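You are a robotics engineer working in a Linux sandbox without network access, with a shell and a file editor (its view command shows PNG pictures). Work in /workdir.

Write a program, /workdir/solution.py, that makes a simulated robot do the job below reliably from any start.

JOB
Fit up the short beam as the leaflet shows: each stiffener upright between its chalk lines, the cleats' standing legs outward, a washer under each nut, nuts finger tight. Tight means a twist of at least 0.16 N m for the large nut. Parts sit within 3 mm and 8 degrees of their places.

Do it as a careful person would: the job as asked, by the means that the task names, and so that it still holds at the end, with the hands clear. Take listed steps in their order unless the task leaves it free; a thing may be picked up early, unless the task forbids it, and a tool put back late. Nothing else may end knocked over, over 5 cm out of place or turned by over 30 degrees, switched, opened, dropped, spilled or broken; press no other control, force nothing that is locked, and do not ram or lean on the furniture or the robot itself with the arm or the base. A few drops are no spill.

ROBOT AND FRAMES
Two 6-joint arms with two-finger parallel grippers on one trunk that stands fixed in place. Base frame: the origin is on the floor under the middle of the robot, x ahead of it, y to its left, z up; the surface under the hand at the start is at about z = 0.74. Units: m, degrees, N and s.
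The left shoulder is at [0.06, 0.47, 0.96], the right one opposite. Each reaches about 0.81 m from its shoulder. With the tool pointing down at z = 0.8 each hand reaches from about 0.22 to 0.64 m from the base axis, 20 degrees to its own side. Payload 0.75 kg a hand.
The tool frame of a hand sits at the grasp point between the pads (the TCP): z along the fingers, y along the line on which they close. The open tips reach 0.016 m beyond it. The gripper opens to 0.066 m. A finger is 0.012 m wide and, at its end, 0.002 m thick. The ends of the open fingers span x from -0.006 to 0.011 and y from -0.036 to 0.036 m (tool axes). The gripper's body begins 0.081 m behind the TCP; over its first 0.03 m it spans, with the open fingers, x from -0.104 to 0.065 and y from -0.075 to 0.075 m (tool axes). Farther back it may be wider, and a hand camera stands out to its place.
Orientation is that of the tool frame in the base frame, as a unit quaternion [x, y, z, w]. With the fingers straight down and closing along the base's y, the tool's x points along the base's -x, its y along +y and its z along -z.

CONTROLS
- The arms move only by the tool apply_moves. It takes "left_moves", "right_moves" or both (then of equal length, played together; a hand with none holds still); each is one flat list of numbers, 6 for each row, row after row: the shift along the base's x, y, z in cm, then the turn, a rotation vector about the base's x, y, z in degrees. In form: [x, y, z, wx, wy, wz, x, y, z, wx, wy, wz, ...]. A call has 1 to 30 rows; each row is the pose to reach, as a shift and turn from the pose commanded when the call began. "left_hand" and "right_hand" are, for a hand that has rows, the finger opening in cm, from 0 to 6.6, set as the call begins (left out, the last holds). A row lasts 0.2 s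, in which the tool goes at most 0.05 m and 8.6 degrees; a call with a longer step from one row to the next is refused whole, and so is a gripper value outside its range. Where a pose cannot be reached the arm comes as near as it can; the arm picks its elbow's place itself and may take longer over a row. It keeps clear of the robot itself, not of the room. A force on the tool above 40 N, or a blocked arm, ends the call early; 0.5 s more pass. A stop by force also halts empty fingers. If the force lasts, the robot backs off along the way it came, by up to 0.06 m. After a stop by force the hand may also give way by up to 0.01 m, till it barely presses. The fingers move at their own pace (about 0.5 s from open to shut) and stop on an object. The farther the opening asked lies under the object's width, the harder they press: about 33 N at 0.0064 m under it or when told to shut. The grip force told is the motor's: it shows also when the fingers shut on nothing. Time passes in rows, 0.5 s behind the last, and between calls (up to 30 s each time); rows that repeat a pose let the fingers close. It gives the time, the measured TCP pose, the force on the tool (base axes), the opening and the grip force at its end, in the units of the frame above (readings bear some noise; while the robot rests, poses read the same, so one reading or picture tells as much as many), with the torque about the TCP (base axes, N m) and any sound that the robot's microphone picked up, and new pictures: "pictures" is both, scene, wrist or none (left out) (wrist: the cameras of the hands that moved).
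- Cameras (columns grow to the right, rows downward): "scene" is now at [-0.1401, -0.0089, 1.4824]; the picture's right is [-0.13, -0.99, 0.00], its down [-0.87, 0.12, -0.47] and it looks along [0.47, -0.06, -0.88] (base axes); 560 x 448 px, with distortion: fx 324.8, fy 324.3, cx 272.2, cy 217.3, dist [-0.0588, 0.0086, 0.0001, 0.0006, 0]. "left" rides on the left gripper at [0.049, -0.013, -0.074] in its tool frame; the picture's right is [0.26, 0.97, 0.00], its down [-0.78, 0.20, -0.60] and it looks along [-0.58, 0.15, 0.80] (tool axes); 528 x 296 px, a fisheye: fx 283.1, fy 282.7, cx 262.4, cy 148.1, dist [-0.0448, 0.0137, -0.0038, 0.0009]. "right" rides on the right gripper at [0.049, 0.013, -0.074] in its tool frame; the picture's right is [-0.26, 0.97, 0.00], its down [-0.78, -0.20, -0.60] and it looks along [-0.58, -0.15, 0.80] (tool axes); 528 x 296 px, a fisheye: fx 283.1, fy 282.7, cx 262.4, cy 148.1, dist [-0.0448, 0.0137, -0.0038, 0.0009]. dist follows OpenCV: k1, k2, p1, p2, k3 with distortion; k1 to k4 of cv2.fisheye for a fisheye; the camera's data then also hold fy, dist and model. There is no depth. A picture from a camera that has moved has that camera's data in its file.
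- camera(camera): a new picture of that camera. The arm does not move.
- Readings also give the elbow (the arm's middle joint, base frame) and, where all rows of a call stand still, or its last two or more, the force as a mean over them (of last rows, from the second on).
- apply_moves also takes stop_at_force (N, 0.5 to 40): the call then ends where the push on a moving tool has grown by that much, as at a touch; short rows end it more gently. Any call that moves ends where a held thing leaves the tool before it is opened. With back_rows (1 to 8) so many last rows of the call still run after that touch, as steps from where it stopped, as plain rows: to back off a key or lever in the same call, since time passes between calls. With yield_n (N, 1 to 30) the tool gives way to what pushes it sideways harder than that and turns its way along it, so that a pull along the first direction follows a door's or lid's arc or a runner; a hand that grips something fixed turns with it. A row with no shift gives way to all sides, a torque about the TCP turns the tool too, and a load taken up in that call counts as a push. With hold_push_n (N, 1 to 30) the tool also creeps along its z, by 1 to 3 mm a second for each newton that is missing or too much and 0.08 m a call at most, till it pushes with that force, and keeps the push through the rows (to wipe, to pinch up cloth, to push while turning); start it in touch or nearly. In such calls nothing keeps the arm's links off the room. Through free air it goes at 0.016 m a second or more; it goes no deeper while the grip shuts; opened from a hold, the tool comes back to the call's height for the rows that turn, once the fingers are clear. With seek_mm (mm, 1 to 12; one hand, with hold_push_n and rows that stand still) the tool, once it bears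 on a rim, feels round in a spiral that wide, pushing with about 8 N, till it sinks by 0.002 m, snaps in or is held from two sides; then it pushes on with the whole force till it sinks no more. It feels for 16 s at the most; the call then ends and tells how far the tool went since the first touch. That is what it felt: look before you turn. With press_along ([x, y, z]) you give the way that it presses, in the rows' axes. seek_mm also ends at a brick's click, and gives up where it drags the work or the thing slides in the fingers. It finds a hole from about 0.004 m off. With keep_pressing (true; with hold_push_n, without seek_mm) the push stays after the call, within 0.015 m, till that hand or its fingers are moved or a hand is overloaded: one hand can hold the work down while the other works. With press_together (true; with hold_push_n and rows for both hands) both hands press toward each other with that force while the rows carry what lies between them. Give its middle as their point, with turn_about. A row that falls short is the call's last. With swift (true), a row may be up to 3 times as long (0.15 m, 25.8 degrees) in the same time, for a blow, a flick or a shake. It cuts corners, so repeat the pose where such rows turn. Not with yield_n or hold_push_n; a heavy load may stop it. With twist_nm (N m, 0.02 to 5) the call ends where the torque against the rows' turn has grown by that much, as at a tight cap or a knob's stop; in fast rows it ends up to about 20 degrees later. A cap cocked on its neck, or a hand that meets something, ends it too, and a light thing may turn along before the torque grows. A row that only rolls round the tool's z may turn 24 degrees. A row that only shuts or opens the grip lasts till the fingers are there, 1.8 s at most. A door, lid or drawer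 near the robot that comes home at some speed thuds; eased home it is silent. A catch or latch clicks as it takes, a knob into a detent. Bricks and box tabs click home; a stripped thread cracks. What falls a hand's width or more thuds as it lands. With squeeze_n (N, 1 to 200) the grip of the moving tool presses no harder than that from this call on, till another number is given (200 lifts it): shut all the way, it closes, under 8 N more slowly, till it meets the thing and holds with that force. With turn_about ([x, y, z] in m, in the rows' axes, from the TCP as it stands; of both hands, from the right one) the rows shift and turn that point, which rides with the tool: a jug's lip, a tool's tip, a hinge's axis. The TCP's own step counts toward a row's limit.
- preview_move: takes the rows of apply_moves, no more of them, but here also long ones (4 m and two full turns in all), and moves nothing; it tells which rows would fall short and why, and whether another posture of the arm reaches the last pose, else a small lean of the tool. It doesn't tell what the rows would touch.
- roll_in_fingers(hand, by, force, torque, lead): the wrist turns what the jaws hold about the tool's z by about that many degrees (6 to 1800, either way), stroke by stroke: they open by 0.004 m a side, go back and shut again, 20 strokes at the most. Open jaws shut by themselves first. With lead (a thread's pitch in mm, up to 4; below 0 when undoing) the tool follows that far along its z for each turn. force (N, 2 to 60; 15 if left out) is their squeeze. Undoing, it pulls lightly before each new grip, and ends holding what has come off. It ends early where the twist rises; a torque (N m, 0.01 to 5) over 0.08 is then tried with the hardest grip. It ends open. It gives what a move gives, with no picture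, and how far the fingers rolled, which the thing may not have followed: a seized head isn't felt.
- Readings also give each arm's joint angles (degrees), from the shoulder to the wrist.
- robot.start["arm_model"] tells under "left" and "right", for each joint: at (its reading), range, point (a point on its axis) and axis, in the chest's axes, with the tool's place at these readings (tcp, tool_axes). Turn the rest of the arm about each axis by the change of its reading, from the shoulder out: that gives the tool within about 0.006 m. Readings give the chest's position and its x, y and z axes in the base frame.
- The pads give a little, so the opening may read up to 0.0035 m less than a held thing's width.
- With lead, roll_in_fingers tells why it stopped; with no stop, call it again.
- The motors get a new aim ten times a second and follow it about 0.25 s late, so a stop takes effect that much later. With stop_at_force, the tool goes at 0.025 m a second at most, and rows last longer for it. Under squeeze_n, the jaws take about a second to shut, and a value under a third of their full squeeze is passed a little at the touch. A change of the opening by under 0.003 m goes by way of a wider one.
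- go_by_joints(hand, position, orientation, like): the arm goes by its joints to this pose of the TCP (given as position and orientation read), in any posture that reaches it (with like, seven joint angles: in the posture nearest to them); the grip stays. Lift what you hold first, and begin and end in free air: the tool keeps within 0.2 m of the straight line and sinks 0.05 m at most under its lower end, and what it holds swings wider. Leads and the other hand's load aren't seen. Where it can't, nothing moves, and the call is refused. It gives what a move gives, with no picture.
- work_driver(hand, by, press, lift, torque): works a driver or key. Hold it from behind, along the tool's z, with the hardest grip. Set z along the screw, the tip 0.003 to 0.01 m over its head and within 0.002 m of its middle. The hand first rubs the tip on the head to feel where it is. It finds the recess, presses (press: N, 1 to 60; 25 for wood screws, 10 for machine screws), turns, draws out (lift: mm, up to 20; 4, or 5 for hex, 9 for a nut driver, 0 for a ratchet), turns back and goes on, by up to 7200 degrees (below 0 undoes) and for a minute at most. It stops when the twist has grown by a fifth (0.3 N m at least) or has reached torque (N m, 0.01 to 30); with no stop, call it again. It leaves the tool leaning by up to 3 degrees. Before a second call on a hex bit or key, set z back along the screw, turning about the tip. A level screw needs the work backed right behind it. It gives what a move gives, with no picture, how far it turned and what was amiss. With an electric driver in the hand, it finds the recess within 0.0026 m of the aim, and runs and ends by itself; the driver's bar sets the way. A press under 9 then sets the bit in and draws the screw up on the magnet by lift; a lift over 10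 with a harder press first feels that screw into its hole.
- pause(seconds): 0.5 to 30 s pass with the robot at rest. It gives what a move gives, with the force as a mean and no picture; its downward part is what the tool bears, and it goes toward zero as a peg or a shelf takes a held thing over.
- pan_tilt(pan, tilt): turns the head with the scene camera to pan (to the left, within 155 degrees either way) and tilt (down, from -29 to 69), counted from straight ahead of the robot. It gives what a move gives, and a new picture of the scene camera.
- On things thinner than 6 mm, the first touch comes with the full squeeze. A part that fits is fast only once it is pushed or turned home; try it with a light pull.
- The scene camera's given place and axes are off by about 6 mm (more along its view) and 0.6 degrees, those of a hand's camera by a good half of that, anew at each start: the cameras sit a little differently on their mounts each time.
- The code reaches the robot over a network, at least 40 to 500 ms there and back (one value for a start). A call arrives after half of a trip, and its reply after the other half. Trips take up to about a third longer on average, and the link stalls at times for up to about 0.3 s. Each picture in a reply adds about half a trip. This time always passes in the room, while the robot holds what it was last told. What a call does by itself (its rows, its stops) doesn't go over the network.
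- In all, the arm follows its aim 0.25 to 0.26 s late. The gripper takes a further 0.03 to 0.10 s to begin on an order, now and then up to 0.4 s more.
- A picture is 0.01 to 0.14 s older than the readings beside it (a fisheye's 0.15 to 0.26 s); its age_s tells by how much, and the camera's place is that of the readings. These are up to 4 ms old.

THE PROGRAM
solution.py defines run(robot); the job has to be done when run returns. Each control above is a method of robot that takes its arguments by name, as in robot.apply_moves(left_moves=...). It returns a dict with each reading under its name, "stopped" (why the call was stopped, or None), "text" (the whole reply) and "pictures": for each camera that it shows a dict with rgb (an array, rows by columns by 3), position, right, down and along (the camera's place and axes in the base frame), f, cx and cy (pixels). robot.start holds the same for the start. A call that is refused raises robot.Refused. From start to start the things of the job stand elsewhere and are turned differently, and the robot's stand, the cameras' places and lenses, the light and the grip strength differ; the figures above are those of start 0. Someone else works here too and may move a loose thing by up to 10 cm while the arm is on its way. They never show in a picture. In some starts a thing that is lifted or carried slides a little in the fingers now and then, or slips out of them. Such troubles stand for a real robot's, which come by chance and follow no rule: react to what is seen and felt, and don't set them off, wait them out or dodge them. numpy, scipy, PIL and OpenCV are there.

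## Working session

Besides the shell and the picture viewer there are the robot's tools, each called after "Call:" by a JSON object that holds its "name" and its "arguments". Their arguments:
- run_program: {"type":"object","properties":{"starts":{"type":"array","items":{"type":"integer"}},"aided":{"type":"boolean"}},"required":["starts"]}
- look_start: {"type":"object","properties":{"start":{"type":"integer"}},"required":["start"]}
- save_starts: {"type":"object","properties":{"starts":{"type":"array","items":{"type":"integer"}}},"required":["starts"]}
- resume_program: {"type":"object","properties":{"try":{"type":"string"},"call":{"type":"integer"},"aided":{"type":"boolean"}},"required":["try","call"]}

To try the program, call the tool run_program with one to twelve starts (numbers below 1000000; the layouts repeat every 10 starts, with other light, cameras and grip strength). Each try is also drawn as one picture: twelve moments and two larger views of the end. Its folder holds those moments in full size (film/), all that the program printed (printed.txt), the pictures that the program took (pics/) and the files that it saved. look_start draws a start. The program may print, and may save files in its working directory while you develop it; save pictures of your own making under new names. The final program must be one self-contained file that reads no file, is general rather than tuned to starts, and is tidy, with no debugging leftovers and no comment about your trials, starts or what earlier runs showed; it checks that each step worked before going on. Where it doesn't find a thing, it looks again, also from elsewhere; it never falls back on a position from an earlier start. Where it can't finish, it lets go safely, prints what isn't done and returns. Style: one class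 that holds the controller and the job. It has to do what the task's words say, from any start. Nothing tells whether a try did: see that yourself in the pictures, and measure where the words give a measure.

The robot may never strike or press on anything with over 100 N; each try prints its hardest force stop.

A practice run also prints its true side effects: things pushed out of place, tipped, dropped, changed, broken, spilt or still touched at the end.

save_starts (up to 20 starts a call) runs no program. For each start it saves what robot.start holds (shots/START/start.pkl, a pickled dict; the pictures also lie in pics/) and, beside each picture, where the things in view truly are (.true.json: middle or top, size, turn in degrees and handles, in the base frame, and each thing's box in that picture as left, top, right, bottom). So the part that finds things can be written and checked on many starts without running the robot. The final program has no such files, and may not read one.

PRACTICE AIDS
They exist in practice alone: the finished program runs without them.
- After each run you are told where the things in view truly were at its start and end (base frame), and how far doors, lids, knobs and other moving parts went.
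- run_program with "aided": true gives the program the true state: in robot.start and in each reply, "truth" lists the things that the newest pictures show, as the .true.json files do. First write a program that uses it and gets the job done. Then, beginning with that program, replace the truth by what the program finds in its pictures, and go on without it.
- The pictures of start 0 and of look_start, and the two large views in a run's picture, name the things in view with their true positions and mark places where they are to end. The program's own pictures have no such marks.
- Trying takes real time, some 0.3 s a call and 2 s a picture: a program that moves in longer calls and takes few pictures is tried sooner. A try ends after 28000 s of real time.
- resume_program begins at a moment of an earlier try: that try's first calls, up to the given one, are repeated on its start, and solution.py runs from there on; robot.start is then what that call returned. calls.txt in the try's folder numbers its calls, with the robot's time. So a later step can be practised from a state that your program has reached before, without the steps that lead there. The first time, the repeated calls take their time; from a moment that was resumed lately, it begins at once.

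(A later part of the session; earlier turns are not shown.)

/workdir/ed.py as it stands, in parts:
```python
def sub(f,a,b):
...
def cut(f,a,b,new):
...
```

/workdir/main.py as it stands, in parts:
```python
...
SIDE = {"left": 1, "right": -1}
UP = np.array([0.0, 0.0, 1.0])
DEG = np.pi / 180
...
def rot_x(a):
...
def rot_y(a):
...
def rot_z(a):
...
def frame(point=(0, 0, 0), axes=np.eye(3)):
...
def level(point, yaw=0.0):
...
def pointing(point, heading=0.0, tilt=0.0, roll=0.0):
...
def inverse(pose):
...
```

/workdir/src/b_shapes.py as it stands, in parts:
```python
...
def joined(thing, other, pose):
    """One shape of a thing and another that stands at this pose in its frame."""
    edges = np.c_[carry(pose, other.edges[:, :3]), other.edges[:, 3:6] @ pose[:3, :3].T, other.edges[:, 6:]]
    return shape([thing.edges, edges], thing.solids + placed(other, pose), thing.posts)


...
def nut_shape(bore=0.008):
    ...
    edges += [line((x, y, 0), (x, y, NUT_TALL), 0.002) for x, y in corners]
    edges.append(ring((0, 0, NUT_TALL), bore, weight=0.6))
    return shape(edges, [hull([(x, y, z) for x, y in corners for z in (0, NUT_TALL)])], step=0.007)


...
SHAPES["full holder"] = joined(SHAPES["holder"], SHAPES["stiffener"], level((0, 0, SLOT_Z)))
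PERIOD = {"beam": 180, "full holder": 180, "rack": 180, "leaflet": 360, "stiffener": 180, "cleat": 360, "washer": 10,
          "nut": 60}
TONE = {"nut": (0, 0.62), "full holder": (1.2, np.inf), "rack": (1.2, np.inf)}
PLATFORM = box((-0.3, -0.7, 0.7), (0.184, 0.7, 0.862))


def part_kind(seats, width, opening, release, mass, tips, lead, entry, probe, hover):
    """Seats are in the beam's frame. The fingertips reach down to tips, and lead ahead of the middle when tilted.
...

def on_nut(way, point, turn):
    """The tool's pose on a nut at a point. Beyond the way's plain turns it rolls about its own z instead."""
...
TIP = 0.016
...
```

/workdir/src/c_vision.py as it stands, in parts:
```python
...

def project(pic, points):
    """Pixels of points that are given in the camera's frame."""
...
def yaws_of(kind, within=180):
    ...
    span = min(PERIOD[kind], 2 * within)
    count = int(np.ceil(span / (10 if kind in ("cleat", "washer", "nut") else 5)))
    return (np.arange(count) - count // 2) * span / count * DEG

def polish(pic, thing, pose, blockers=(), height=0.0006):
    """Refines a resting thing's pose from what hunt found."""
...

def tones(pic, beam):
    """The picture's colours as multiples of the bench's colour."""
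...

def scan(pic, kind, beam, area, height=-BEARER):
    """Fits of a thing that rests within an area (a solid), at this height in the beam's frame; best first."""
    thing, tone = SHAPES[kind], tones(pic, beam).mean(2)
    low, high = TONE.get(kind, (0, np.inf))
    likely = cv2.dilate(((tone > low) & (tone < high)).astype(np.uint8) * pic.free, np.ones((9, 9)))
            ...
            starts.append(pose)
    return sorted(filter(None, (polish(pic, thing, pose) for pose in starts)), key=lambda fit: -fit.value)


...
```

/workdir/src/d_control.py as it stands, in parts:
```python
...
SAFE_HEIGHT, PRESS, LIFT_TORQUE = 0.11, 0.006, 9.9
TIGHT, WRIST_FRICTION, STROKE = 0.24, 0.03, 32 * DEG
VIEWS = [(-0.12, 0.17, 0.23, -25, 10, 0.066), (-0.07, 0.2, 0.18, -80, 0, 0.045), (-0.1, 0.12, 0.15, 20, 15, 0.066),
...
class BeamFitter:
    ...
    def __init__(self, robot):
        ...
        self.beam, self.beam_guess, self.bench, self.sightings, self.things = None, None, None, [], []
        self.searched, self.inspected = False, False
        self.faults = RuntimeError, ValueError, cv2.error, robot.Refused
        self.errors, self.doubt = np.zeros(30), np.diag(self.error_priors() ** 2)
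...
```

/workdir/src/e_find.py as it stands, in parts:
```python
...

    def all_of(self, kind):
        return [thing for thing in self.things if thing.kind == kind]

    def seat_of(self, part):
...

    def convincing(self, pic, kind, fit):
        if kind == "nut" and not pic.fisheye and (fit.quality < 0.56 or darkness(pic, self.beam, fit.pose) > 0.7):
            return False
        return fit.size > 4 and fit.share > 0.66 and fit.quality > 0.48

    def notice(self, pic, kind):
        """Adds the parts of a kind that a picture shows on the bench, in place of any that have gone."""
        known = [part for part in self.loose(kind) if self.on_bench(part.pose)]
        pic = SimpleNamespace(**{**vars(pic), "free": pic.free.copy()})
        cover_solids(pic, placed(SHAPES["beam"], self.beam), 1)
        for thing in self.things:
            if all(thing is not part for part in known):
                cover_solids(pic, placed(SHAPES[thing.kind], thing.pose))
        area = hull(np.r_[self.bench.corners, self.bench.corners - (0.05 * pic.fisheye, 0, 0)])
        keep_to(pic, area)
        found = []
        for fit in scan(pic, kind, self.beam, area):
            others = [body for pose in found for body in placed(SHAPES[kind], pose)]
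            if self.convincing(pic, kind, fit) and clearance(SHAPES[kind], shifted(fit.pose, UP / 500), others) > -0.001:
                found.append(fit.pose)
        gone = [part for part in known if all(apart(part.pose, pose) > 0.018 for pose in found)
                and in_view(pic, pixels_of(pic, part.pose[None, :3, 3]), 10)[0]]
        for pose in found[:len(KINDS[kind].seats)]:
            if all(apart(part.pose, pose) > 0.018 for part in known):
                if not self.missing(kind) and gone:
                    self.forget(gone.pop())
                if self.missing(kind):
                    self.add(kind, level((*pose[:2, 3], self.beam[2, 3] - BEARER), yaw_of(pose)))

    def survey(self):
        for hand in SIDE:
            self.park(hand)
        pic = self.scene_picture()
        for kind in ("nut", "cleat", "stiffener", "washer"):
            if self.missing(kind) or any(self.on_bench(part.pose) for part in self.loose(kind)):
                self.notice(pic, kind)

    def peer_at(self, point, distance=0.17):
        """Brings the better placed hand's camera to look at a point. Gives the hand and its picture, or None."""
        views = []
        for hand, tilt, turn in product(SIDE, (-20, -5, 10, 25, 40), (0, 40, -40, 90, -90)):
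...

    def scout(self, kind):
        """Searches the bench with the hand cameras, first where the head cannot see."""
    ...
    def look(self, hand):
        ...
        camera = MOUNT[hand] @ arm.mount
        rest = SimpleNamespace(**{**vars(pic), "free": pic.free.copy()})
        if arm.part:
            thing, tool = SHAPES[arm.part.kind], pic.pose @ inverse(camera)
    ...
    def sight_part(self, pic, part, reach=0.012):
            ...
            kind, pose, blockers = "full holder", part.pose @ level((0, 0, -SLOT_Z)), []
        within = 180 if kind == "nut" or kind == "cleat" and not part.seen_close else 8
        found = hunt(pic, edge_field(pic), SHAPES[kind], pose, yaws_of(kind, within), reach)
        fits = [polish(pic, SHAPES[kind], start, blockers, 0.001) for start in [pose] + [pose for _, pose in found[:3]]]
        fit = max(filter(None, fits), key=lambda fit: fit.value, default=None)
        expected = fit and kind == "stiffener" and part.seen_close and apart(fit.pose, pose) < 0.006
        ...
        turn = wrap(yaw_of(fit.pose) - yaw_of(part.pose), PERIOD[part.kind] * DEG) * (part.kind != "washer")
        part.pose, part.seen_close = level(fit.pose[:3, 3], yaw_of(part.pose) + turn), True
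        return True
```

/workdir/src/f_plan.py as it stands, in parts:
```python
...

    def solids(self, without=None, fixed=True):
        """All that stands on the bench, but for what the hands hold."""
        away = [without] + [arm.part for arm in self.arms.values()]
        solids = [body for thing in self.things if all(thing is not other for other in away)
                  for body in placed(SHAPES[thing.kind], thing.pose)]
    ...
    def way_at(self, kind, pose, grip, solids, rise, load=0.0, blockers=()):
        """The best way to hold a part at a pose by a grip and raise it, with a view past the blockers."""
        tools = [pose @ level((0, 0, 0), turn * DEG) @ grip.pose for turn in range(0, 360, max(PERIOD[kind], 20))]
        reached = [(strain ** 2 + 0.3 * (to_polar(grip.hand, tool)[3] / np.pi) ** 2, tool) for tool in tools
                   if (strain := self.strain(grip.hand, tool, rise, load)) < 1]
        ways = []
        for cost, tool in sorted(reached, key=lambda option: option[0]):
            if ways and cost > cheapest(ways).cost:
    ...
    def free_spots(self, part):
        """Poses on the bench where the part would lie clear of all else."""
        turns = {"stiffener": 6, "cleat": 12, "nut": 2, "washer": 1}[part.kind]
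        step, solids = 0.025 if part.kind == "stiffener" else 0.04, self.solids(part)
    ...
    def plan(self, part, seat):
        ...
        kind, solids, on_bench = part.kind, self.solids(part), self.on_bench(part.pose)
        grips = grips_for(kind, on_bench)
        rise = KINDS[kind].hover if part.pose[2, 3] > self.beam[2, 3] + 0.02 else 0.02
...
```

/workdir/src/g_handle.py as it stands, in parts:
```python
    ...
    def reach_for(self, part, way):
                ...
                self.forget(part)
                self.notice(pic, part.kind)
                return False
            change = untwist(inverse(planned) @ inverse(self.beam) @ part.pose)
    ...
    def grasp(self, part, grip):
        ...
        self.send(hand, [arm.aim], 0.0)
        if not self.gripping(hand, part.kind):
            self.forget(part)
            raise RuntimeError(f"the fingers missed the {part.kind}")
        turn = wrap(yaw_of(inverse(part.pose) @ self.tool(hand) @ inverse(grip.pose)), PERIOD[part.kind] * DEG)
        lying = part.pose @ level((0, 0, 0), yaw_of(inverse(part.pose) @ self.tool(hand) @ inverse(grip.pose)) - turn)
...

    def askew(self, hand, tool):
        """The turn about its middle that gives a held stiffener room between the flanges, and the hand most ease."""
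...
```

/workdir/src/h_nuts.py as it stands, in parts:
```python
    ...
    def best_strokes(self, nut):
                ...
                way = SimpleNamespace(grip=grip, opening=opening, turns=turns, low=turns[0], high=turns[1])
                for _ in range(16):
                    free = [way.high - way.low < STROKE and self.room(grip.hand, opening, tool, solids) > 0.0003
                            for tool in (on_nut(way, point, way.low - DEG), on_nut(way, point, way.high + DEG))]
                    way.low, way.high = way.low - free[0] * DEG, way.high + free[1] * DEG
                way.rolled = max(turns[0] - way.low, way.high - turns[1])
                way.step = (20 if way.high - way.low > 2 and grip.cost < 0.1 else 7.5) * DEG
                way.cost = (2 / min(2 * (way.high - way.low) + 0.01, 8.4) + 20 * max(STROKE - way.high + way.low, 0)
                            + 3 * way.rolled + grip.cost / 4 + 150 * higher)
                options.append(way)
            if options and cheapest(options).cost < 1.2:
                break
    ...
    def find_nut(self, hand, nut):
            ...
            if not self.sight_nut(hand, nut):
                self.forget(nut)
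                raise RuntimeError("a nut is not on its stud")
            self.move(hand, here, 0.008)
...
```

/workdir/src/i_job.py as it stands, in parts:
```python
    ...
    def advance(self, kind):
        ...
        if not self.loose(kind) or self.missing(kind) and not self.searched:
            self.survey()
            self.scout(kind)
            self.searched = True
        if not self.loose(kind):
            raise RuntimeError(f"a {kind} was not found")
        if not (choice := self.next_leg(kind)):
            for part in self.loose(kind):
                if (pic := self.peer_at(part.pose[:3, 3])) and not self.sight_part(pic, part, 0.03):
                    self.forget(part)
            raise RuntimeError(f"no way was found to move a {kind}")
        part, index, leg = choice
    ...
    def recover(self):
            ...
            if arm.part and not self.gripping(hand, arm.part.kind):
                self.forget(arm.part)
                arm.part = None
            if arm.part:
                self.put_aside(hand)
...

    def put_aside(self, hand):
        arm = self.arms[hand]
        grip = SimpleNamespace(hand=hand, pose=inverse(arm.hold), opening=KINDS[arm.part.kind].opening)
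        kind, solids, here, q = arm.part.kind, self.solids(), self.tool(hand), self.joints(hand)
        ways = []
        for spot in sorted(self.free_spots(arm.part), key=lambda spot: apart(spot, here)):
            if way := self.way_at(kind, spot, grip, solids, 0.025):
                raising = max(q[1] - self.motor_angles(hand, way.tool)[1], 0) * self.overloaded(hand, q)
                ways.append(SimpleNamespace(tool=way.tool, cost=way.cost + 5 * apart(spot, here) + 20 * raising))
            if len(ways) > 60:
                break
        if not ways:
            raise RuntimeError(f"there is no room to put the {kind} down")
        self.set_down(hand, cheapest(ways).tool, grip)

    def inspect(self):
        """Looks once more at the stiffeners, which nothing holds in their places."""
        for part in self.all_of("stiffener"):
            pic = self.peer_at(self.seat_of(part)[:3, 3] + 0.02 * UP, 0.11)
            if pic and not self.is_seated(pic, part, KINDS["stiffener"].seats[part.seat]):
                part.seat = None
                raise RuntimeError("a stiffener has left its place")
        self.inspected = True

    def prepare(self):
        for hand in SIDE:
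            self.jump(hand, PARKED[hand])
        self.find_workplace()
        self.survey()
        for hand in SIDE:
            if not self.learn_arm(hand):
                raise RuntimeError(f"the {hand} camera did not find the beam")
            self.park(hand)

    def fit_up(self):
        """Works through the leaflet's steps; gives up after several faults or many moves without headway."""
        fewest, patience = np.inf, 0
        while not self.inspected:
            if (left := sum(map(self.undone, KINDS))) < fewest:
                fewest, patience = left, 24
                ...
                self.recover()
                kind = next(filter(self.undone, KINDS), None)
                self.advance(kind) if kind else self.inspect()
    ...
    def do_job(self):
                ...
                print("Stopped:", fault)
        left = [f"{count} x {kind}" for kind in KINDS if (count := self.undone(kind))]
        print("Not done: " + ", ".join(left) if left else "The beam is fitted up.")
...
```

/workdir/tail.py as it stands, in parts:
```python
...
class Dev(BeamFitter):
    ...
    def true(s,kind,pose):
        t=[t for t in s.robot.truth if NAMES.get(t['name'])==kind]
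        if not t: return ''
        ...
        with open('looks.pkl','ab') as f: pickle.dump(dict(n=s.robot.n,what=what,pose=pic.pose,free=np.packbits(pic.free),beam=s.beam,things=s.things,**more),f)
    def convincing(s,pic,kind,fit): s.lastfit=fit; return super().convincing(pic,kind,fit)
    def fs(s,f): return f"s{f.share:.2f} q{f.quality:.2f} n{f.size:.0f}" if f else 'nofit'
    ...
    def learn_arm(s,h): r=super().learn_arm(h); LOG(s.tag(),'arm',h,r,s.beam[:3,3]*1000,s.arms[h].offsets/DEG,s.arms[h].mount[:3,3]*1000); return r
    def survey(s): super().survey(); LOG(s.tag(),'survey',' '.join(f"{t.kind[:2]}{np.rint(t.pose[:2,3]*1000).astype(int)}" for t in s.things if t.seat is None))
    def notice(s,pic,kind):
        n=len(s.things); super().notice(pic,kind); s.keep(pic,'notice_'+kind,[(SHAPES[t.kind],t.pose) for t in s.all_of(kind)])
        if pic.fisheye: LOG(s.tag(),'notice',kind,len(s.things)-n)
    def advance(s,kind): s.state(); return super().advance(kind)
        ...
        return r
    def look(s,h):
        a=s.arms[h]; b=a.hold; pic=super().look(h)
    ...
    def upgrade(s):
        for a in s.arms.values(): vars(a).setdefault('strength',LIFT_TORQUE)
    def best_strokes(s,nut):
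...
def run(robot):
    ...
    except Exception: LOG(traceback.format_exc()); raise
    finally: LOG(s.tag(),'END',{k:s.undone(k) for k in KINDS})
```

```bash
cd /workdir; cp -r src src_bak1; cat > e1.py <<'E'
from ed import *
# ---- strokes: roll further where room allows
sub('d_control.py','TIGHT, WRIST_FRICTION, STROKE = 0.24, 0.03, 32 * DEG','TIGHT, WRIST_FRICTION, SHORT_STROKE, FAIR_STROKE = 0.24, 0.03, 32 * DEG, 44 * DEG')
cut('h_nuts.py','''                for _ in range(16):''','''                options.append(way)''','''                for _ in range(16):
                    free = [way.high - way.low < FAIR_STROKE and self.room(grip.hand, opening, tool, solids) > 0.0003
                            for tool in (on_nut(way, point, way.low - DEG), on_nut(way, point, way.high + DEG))]
                    way.low, way.high = way.low - free[0] * DEG, way.high + free[1] * DEG
                span = way.high - way.low + 0.01
                way.rolled = max(turns[0] - way.low, way.high - turns[1])
                way.step = (20 if span > 2 and grip.cost < 0.1 else 7.5) * DEG
                way.cost = (1 / min(span, 4.2) + 20 * max(SHORT_STROKE - span, 0) + 4 * max(FAIR_STROKE - span, 0)
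                            + 3 * way.rolled + grip.cost / 4 + 150 * higher)
''')
# ---- shapes of fallen parts
sub('b_shapes.py','''    """One shape of a thing and another that stands at this pose in its frame."""
    edges = np.c_[carry(pose, other.edges[:, :3]), other.edges[:, 3:6] @ pose[:3, :3].T, other.edges[:, 6:]]
    return shape([thing.edges, edges], thing.solids + placed(other, pose), thing.posts)
''','''    """One shape of a thing and another that stands at this pose in its frame."""
    edges = np.c_[carry(pose, other.edges[:, :3]), other.edges[:, 3:6] @ pose[:3, :3].T, other.edges[:, 6:]]
    return shape([thing.edges, edges], thing.solids + placed(other, pose), thing.posts, step=0.007)
''')
sub('b_shapes.py','''    edges.append(ring((0, 0, NUT_TALL), bore, weight=0.6))
''','''    edges += [ring((0, 0, z), bore, weight=0.6) for z in (0, NUT_TALL)]
''')
cut('b_shapes.py','PERIOD = {','PLATFORM =','''FALLEN = {"nut": "tipped nut", "stiffener": "flat stiffener"}
LYING = {"nut": frame((-NUT_TALL / 2, 0, NUT_FLATS / 2), rot_y(np.pi / 2)),
         "stiffener": frame((0, -PLATE_TALL / 2, PLATE_THICK / 2), rot_x(-np.pi / 2))}
SHAPES.update({FALLEN[kind]: joined(shape(), SHAPES[kind], pose) for kind, pose in LYING.items()})
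PERIOD = {"beam": 180, "full holder": 180, "rack": 180, "leaflet": 360, "stiffener": 180, "cleat": 360, "washer": 10,
          "nut": 60, "tipped nut": 180, "flat stiffener": 360}
TONE = {"nut": (0, 0.62), "tipped nut": (0, 0.62), "full holder": (1.2, np.inf), "rack": (1.2, np.inf)}
FLOORS = np.array([-BEARER, WEB_TOP, WEB_TOP + CLEAT_THICK])
CHANNEL = shape(solids=[box((-0.085, -0.21, WEB_TOP), (0.085, 0.21, 0.3))])
''')
cut('b_shapes.py','def part_kind','def on_nut','''def part_kind(width, opening, mass, tips, lead, seats=(), release=0.0, entry=0.0, probe=0.0, hover=0.05):
    """The fingertips reach down to tips, and lead ahead of the middle when tilted. Seats are in the beam's frame.
    Coming down, the part first meets the beam at entry over its seat, and is surely in after a further probe."""
    return SimpleNamespace(**locals())


STUDS = [(a * STUD_X, b * STUD_Y) for b in (1, -1) for a in (1, -1)]
WASHER_Z, NUT_Z = WEB_TOP + CLEAT_THICK, WEB_TOP + CLEAT_THICK + WASHER_THICK
STEPS = "stiffener", "cleat", "washer", "nut"
KINDS = {
    "stiffener": part_kind(width=PLATE_THICK, opening=0.026, mass=0.34, tips=0.014, lead=0.01, release=0.02,
                           seats=[level((0, a * CHALK_Y, WEB_TOP)) for a in (1, -1)],
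                           entry=FLANGE_TOP - WEB_TOP, probe=0.013, hover=0.05),
    "cleat": part_kind(width=CLEAT_THICK, opening=0.026, mass=0.6, tips=0.02, lead=0.012, release=0.02,
                       seats=[level((0, a * (STUD_Y - CLEAT_HOLE_X), WEB_TOP), a * np.pi / 2) for a in (1, -1)],
                       entry=STUD_TOP - WEB_TOP, probe=0.01, hover=0.048),
    "washer": part_kind(width=2 * WASHER_RADIUS, opening=0.04, mass=0.0, tips=-0.004, lead=0.008, release=0.034,
                        seats=[level((x, y, WASHER_Z)) for x, y in STUDS],
                        entry=STUD_TOP - WASHER_Z, probe=0.009, hover=0.035),
    "nut": part_kind(width=NUT_FLATS, opening=0.036, mass=0.0, tips=0.0035, lead=0.007, release=0.032,
                     seats=[level((x, y, NUT_Z)) for x, y in STUDS], entry=STUD_TOP - NUT_Z, probe=0.003, hover=0.032),
    "tipped nut": part_kind(width=NUT_FLATS, opening=0.04, mass=0.0, tips=0.004, lead=0.003),
    "flat stiffener": part_kind(width=PLATE_TALL, opening=0.052, mass=0.34, tips=0.0005, lead=0.0)}


def grip_pose(kind, tilt, tips, along=0.0, turn=0):
    """The tool's pose in the frame of a part that it holds."""
    lean, heading = np.sin(tilt * DEG), (turn + 90 * (kind in ("cleat", "nut"))) * DEG
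    height = tips + max(0.011 * lean, -0.006 * lean)
    middle = np.array([CLEAT_BACK - CLEAT_THICK / 2 if kind == "cleat" else 0, 0, height])
    middle += along * rot_z(heading - wrap(turn * DEG, np.pi) * (kind == "cleat"))[:, 0]
    tool = pointing(middle, heading, tilt * DEG)
    return shifted(tool, rot_z(heading)[:, 0] * KINDS[kind].lead * lean - TIP * tool[:3, 2])


def grips_for(kind, on_floor=False, dragging=False):
    """The grips worth trying on a kind of part. One that only drags it may be off centre and askew."""
    facts, tilts = KINDS[kind], (0, 10, -10, 20, -20, 25, 30, 33, 36, 40, 43, 46, 50)
    offsets, turns = {"stiffener": ((0, -0.01, -0.02), (0,)), "cleat": ((0, -0.008), (0, 180)),
                      "flat stiffener": ((-0.012,), (0, 180))}.get(kind, ((0,), (0,)))
    shallow = kind == "washer" and on_floor or kind == "flat stiffener"
    if kind == "washer" and on_floor:
        offsets = (0.003,)
    elif dragging:
        tilts = (0, -15, 15, 25, 35, 45)
        offsets, turns = {"stiffener": ((0, -0.03, 0.03), (0,)), "nut": ((0, -0.003), (0,)),
                          "cleat": ((0, -0.025, 0.025, -0.042, 0.042), (0, 180, 25, -25, 155, 205))}[kind]
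    grips = []
    for hand, tilt, along, turn in product(SIDE, tilts, offsets, turns):
        tips = 0.0005 if shallow else facts.tips + 0.006 * (kind == "stiffener" and tilt > 42)
        cost = (tilt / 40) ** 2 * (1 + 2 * shallow) + abs(along) * (15 if dragging else 60) + (turn % 180 > 0)
        grips.append(SimpleNamespace(hand=hand, cost=cost, tilt=tilt, pose=grip_pose(kind, tilt, tips, along, turn),
                                     opening=facts.opening + 0.012 * (turn % 180 > 0)))
    return grips


''')
# ---- vision
cut('c_vision.py','def polish(','def tones(','''def polish(pic, thing, pose, blockers=(), height=0.0006, floors=None):
    """Refines a resting thing's pose from what hunt found. Given floors, it is a stray: on any of them, or askew."""
    if floors is None:
        return search(pic, thing, pose, spread_of((0.002, 0.002, height), (0.2, 0.2, 3)), blockers, tries=2)
    askew = search(pic, thing, pose, spread_of((0.003, 0.003, 0.004), (7, 7, 4)), blockers, tries=3)
    if not askew:
        return None
    x, y, z = askew.pose[:3, 3]
    flat = polish(pic, thing, level((x, y, floors[np.abs(floors - z).argmin()]), yaw_of(askew.pose)), blockers)
    return flat if flat and flat.value > askew.value - 0.08 * askew.size else askew


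''')
sub('c_vision.py','''def scan(pic, kind, beam, area, height=-BEARER):
    """Fits of a thing that rests within an area (a solid), at this height in the beam's frame; best first."""
    thing, tone = SHAPES[kind], tones(pic, beam).mean(2)
''','''def scan(pic, kind, beam, area, height=-BEARER, blockers=(), floors=None):
    """Fits of a thing that rests within an area (a solid), at about this height in the beam's frame; best first."""
    thing, tone = SHAPES[kind], tones(pic, beam).mean(2)
''')
sub('c_vision.py','''    return sorted(filter(None, (polish(pic, thing, pose) for pose in starts)), key=lambda fit: -fit.value)
''','''    fits = (polish(pic, thing, pose, blockers, floors=floors) for pose in starts)
    return sorted(filter(None, fits), key=lambda fit: -fit.value)
''')
sub('c_vision.py','''10 if kind in ("cleat", "washer", "nut") else 5''','''10 if kind in ("cleat", "washer", "nut", "tipped nut") else 5''')
sub('c_vision.py','''def project(''','''def copied(pic):
    return SimpleNamespace(**{**vars(pic), "free": pic.free.copy()})


def project(''')
# ---- finding
sub('e_find.py','''        return [thing for thing in self.things if thing.kind == kind]
''','''        return [thing for thing in self.things if thing.kind in (kind, FALLEN.get(kind))]
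''')
cut('e_find.py','    def convincing','    def survey','''    def convincing(self, pic, kind, fit):
        if kind == "nut" and not pic.fisheye and (fit.quality < 0.56 or darkness(pic, self.beam, fit.pose) > 0.7):
            return False
        return fit.size > 4 and fit.share > 0.66 and fit.quality > 0.48

    def floors_for(self, pose):
        """The heights at which a part about this pose may lie, or None if it surely stands on the bench."""
        return None if self.dropped is None and self.on_bench(pose) else self.beam[2, 3] + FLOORS

    def spot(self, pic, kind, known):
        """What looks like a part of a kind, as (kind, pose), best first; of the things known so far only these.
        After a fall a hand's camera also looks in the beam, and for parts that have tipped over."""
        pic, strays = copied(pic), pic.fisheye and self.dropped is not None
        for thing in self.things:
            clutter = strays and kind in ("washer", "nut") and thing.kind not in (kind, "leaflet")
            if not clutter and all(thing is not part for part in known):
                cover_solids(pic, placed(SHAPES[thing.kind], thing.pose))
        bench = hull(np.r_[self.bench.corners, self.bench.corners - (0.05 * pic.fisheye, 0, 0)])
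        places = [(copied(pic), bench, -BEARER), (pic, placed(CHANNEL, self.beam)[0], WEB_TOP + 0.003)][:1 + strays]
        cover_solids(places[0][0], placed(SHAPES["beam"], self.beam), 1)
        fallen = kind in FALLEN and (strays or kind == "stiffener" and self.dropped is not None)
        options = {"blockers": self.solids(*known), "floors": self.beam[2, 3] + FLOORS} if strays else {}
        fits, found = [], []
        for (view, area, height), form in product(places, [kind, FALLEN.get(kind)][:1 + fallen]):
            keep_to(view, area)
            fits += [(form, fit) for fit in scan(view, form, self.beam, area, height, **options)
                     if self.convincing(view, form, fit) and (not strays or fit.share > 0.75 and fit.size > 14)]
        for form, fit in sorted(fits, key=lambda item: -item[1].value):
            others = [body for other, pose in found for body in placed(SHAPES[other], pose)]
            if clearance(SHAPES[form], shifted(fit.pose, 0.002 * UP), others) > -0.001:
                height = fit.pose[2, 3] if strays else self.beam[2, 3] - BEARER
                found.append((form, level((*fit.pose[:2, 3], height), yaw_of(fit.pose))))
        return found

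    def notice(self, pic, kind):
        """Adds the loose parts of a kind that a picture shows, in place of any that have gone from the bench."""
        known = [part for part in self.loose(kind) if self.on_bench(part.pose) and part.kind == kind]
        found, view = self.spot(pic, kind, known), copied(pic)
        cover_solids(view, self.solids(*known), 1)
        gone = [part for part in known if all(apart(part.pose, pose) > 0.018 for _, pose in found)
                and in_view(view, pixels_of(view, part.pose[None, :3, 3]), 10)[0]]
        for form, pose in found[:len(KINDS[kind].seats)]:
            if all(apart(part.pose, pose) > 0.018 for part in self.all_of(kind)):
                if not self.missing(kind) and gone:
                    self.forget(gone.pop())
                if self.missing(kind):
                    self.add(form, pose)

    def notice_seated(self, pic, kind):
        """Adds a part that has fallen right onto an open seat."""
        for index, rise in product(self.open_seats(kind), (0.012, 0.006, 0.0) if kind == "nut" else (0.0,)):
            seat = KINDS[kind].seats[index]
            pose = shifted(self.beam @ seat, rise * UP)
            if self.missing(kind) and index in self.open_seats(kind) and in_view(pic, pixels_of(pic, pose[:3, 3]))[0]:
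                part = self.add(kind, pose)
                if not self.sight_part(pic, part, 0.002) or apart(part.pose, pose) > 0.003:
                    self.forget(part)
                elif kind == "nut" or self.is_seated(pic, part, seat):
                    part.seat = index

''')
cut('e_find.py','    def scout(','    def look(','''    def confirm(self, part, kind):
        """Takes a close look at a part; if it is not there, what else the picture shows takes its place."""
        pic = self.peer_at(part.pose[:3, 3], 0.13)
        if not pic or not self.sight_part(pic, part, 0.025):
            self.forget(part)
            if pic:
                self.notice(pic, kind)

    def scout(self, kind):
        """Searches where a part fell, then with the head, then with the hands' cameras in the beam and all over."""
        x, y, z = self.beam[:3, 3]
        points = [None]
        if self.dropped is not None:
            points = [self.dropped, None] + list(carry(self.beam, [(0, y, WEB_TOP) for y in (-0.12, 0.12, 0)]))
        grid = np.array([(row, y + across, z - BEARER) for across in (-0.24, -0.06, 0.12, 0.3, 0.48, -0.42)
                         for row in (max(self.bench.low[0], 0.22) + 0.03, x - 0.12, x + 0.02, x + 0.14)])
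        near = np.linalg.norm(grid - self.dropped, axis=1) if self.dropped is not None else grid[:, 0]
        for point in points + list(grid[np.argsort(near, kind="stable")]):
            checked = self.all_of(kind)
            if point is None:
                self.survey()
            elif pic := self.peer_at(point):
                self.notice_seated(pic, kind)
                self.notice(pic, kind)
            for _ in range(4):
                if fresh := [part for part in self.loose(kind) if all(part is not other for other in checked)]:
                    checked.append(fresh[0])
                    self.confirm(fresh[0], kind)
            if not self.missing(kind):
                break
        self.searched = True

''')
sub('e_find.py','''        rest = SimpleNamespace(**{**vars(pic), "free": pic.free.copy()})
''','''        rest = copied(pic)
''')
sub('e_find.py','''        within = 180 if kind == "nut" or kind == "cleat" and not part.seen_close else 8
        found = hunt(pic, edge_field(pic), SHAPES[kind], pose, yaws_of(kind, within), reach)
        fits = [polish(pic, SHAPES[kind], start, blockers, 0.001) for start in [pose] + [pose for _, pose in found[:3]]]
''','''        within = 180 if kind == "nut" or "stiffener" not in part.kind and not part.seen_close else 8
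        found = hunt(pic, edge_field(pic), SHAPES[kind], pose, yaws_of(kind, within), reach)
        floors = None if part.holder else self.floors_for(pose)
        fits = [polish(pic, SHAPES[kind], start, blockers, 0.001, floors) for _, start in [(0, pose)] + found[:3]]
''')
sub('e_find.py','''        part.pose, part.seen_close = level(fit.pose[:3, 3], yaw_of(part.pose) + turn), True
''','''        part.pose, part.seen_close = level(fit.pose[:3, 3], yaw_of(part.pose) + turn), True
        if KINDS[part.kind].mass and lean_of(fit.pose) > 3 * DEG:
            part.pose = fit.pose @ level((0, 0, 0), yaw_of(part.pose) - yaw_of(fit.pose))
''')
sub('d_control.py','''        self.searched, self.inspected = False, False
''','''        self.searched, self.inspected, self.dropped = False, False, None
''')
# ---- planning
sub('f_plan.py','''    def solids(self, without=None, fixed=True):
        """All that stands on the bench, but for what the hands hold."""
        away = [without] + [arm.part for arm in self.arms.values()]
''','''    def solids(self, *without, fixed=True):
        """All that stands on the bench, but for what the hands hold."""
        away = [*without, *(arm.part for arm in self.arms.values())]
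''')
sub('f_plan.py','''        tools = [pose @ level((0, 0, 0), turn * DEG) @ grip.pose for turn in range(0, 360, max(PERIOD[kind], 20))]
        reached = [(strain ** 2 + 0.3 * (to_polar(grip.hand, tool)[3] / np.pi) ** 2, tool) for tool in tools
                   if (strain := self.strain(grip.hand, tool, rise, load)) < 1]
        ways = []
''','''        reached, ways = [], []
        for turn in range(0, 360, 20 if kind in ("washer", "nut") else PERIOD[kind]):
            tool = pose @ level((0, 0, 0), turn * DEG) @ grip.pose
            if (strain := self.strain(grip.hand, tool, rise, load)) < 1:
                off_flats, wrist = turn % PERIOD[kind] > 0, to_polar(grip.hand, tool)[3] / np.pi
                reached.append((strain ** 2 + 0.3 * wrist ** 2 + 1.2 * off_flats, tool))
''')
sub('f_plan.py','grips = grips_for(kind, on_bench)','grips = grips_for(kind, not part.holder)')
# ---- handling and the job
sub('g_handle.py','''                self.notice(pic, part.kind)
''','''                self.notice(pic, part.kind.split()[-1])
''')
sub('g_handle.py','''        if not self.gripping(hand, part.kind):
            self.arms[hand].part = None
            raise RuntimeError(f"the {part.kind} slipped out")
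''','''        if not self.gripping(hand, part.kind):
            raise RuntimeError(f"the {part.kind} slipped out")
''')
sub('g_handle.py','''    def askew(''','''    def put_aside(self, hand):
        """Puts the held part on a free place of the bench nearby."""
        arm = self.arms[hand]
        grip = SimpleNamespace(hand=hand, pose=inverse(arm.hold), opening=KINDS[arm.part.kind].opening)
        kind, solids, here, q = arm.part.kind, self.solids(), self.tool(hand), self.joints(hand)
        ways = []
        for spot in sorted(self.free_spots(arm.part), key=lambda spot: apart(spot, here)):
            if way := self.way_at(kind, spot, grip, solids, 0.025):
                raising = max(q[1] - self.motor_angles(hand, way.tool)[1], 0) * self.overloaded(hand, q)
                ways.append(SimpleNamespace(tool=way.tool, cost=way.cost + 5 * apart(spot, here) + 20 * raising))
            if len(ways) > 60:
                break
        if not ways:
            raise RuntimeError(f"there is no room to put the {kind} down")
        self.set_down(hand, cheapest(ways).tool, grip)

    def stand_up(self, part):
        """Puts a part that has tipped over back on the bench, upright. A nut is swung up till it falls flat."""
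        takes = self.ways_to_take(part, grips_for(part.kind, True), 0.04, KINDS[part.kind].mass)
        if not takes:
            self.forget(part)
            raise RuntimeError(f"no hand can get at a {part.kind}")
        grip = takes[0].grip
        if self.reach_for(part, takes[0]):
            self.grasp(part, grip)
            if part.kind == "flat stiffener":
                return self.put_aside(self.hand_over(grip.hand))
            self.move(grip.hand, self.aloft(grip.hand, self.tool(grip.hand)))
            tilt = grip.tilt + 55 if grip.tilt < 0 else max(grip.tilt - 55, -42)
            part.kind, self.arms[grip.hand].hold = "nut", inverse(grip_pose("nut", tilt, 0.003))
            self.put_aside(grip.hand)

    def hand_over(self, giver):
        """Passes a flat stiffener to the other hand, which takes it across its thickness. Gives that hand."""
        raise RuntimeError("todo")

    def askew(''')
cut('i_job.py','    def put_aside','    def inspect','')
sub('i_job.py','''            self.survey()
            self.scout(kind)
            self.searched = True
''','''            self.scout(kind)
            if not self.missing(kind):
                return None
''')
sub('i_job.py','''        if not (choice := self.next_leg(kind)):
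            for part in self.loose(kind):
                if (pic := self.peer_at(part.pose[:3, 3])) and not self.sight_part(pic, part, 0.03):
                    self.forget(part)
''','''        if fallen := [part for part in self.loose(kind) if part.kind != kind]:
            return self.stand_up(fallen[0])
        if not (choice := self.next_leg(kind)):
            for part in self.loose(kind):
                self.confirm(part, kind)
''')
sub('i_job.py','''                self.forget(arm.part)
                arm.part = None
''','''                self.lose(arm.part, (self.tool(hand) @ arm.hold)[:3, 3])
                arm.part = None
''')
sub('e_find.py','''    def all_of(''','''    def lose(self, part, point):
        """Forgets a part that has fallen from a point, and notes the place below it."""
        self.forget(part)
        over_beam = depth_in(placed(CHANNEL, self.beam)[0], point[None] + 0.03 * UP)[0] > 0
        self.dropped = np.r_[point[:2], self.beam[2, 3] + (WEB_TOP if over_beam else -BEARER)]

    def all_of(''')
sub('h_nuts.py','''                self.forget(nut)
''','''                self.lose(nut, nut.pose[:3, 3])
''')
sub('i_job.py','sum(map(self.undone, KINDS))','sum(map(self.undone, STEPS))')
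sub('i_job.py','filter(self.undone, KINDS)','filter(self.undone, STEPS)')
sub('i_job.py','for kind in KINDS if (count','for kind in STEPS if (count')
sub('f_plan.py','''{"stiffener": 6, "cleat": 12, "nut": 2, "washer": 1}[part.kind]''','''{"stiffener": 6, "cleat": 12, "flat stiffener": 12}.get(part.kind, 1)''')
sub('tail.py','for k in KINDS}','for k in STEPS}')
sub('./resume.py','for k in KINDS}','for k in STEPS}')
sub('tail.py',"        for a in s.arms.values(): vars(a).setdefault('strength',LIFT_TORQUE)","        vars(s).setdefault('dropped',None)")
sub('tail.py',"if pic.fisheye: LOG(s.tag(),'notice',kind,len(s.things)-n)","if pic.fisheye: LOG(s.tag(),'notice',kind,[(t.kind,s.rel(t.pose)) for t in s.things[n:]])")
sub('tail.py',"t=[t for t in s.robot.truth if NAMES.get(t['name'])==kind]","t=[t for t in s.robot.truth if NAMES.get(t['name'])==kind.split()[-1]]")
E
python3 e1.py && ./mk.sh && python3 t12.py && cat t3.py | head -40
```

```text
26 0 left t46 [-13.7   2.3   4.3  20.3] op0.033 c3.7 up24.0 2s [-14, 21]
26 1 left t-20 [-216.6 -200.6 -188.6 -172.6] op0.032 c2.2 up20.6 4s [143, -173]
26 2 right t10 [-55.7 -55.7  21.3  21.3] op0.036 c0.8 up21.2 1s [-56, 21]
26 3 right t0 [-139.5 -139.5  185.5  185.5] op0.036 c0.2 up19.5 0s [-140, -175]
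27 0 left t36 [-15.3  -2.3  15.7  28.7] op0.032 c2.2 up22.9 3s [-15, 29]
27 1 left t10 [-69.1 -69.1  -3.1  -3.1] op0.032 c0.9 up21.2 2s [-69, -3]
27 2 right t-20 [140.6 140.6 190.6 190.6] op0.036 c1.2 up20.6 1s [141, -169]
27 3 right t0 [-134. -134.  190.  190.] op0.036 c0.2 up19.5 0s [-134, -170]
28 0 left t25 [-17.6 -13.6  23.4  27.4] op0.032 c1.6 up22.6 2s [-18, 27]
28 1 left t10 [-21.3 -21.3  52.7  52.7] op0.036 c0.8 up21.2 1s [-21, 53]
28 2 right t25 [-27.4 -23.4  13.6  17.6] op0.032 c1.6 up22.6 2s [-27, 18]
28 3 right t10 [-52.7 -52.7  21.3  21.3] op0.036 c0.8 up21.2 1s [-53, 21]
29 0 left t0 [-192.2 -192.2  131.8  131.8] op0.036 c0.2 up19.5 0s [168, 132]
29 1 left t0 [-196.6 -196.6  128.4  128.4] op0.036 c0.2 up19.5 0s [163, 128]
29 2 right t0 [-123.4 -123.4  200.6  200.6] op0.036 c0.2 up19.5 0s [-123, -159]
29 3 right t0 [-119.7 -119.7  204.3  204.3] op0.036 c0.2 up19.5 0s [-120, -156]
from t1 import *
import sys,os
def world(k):
    pic,r,B=load(k); s=BeamFitter(SimpleNamespace(start=r,Refused=OSError)); s.beam=B
    locate(pic,B); cover_solids(pic,placed(SHAPES['beam'],B),1); L=find_leaflet(pic,B).pose; cover_solids(pic,placed(SHAPES['leaflet'],L)); s.bench=find_bench(pic,B)
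    T=lambda kind,pose: SimpleNamespace(kind=kind,pose=pose,seat=None)
    s.things=[T('leaflet',L),T('rack',shifted(B,(-.175,.105,-.012))@level((0,0,0),np.pi/2))]+[T('holder',shifted(B,(-.145,a*.345,-.012))@level((0,0,0),np.pi/2)) for a in (1,-1)]
    s.things+=[T(NAMES[t['name']],level([*t['centre'][:2],max(t['foot_top_z'][0],.74)],t['yaw']*DEG)) for t in r['truth'] if t['name'] in NAMES]
    return s
if __name__=='__main__':
  for k in map(int,sys.argv[1:]):
    s=world(k); print('L',k%10)
    for kind,facts in list(KINDS.items())[:int(os.environ.get('N',4))]:
        parts=[t for t in s.things if t.kind==kind]; seats=[s.beam@x for x in facts.seats]
        I,J=linear_sum_assignment([[apart(p.pose,x)**2 for x in seats] for p in parts]); out=[]
        for i,j in zip(I,J):
            p=parts[i]; txt=''
            for leg in range(4):
                t0=time.time(); pl=s.plan(p,seats[j])
                if not pl: txt+='NONE '; break
                g=inverse(p.pose)@pl.take.tool
                txt+=f"{pl.manner[0]}{pl.take.grip.hand[0].upper()} c{pl.cost:.1f} t{to_polar(pl.take.grip.hand,pl.take.tool)[4]/DEG:.0f} h{heading_of(pl.take.tool)/DEG:.0f}>{heading_of(pl.put)/DEG:.0f} "+(' '.join(f'{shoulder_torque(pl.take.grip.hand,solve_joints(pl.take.grip.hand,x),facts.mass):.1f}' for x in (pl.take.tool,pl.put))+' ')*(facts.mass>0)+""+(f"({time.time()-t0:.0f}s) " if time.time()-t0>2 else '')
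                if pl.manner=='seat': break
                p.pose=pl.put@inverse(g); txt+=f"@{np.rint(p.pose[:2,3]*1000).astype(int)} "
            p.pose=seats[j]; out.append(txt)
        print('  ',kind[:3],'| '.join(out))
```

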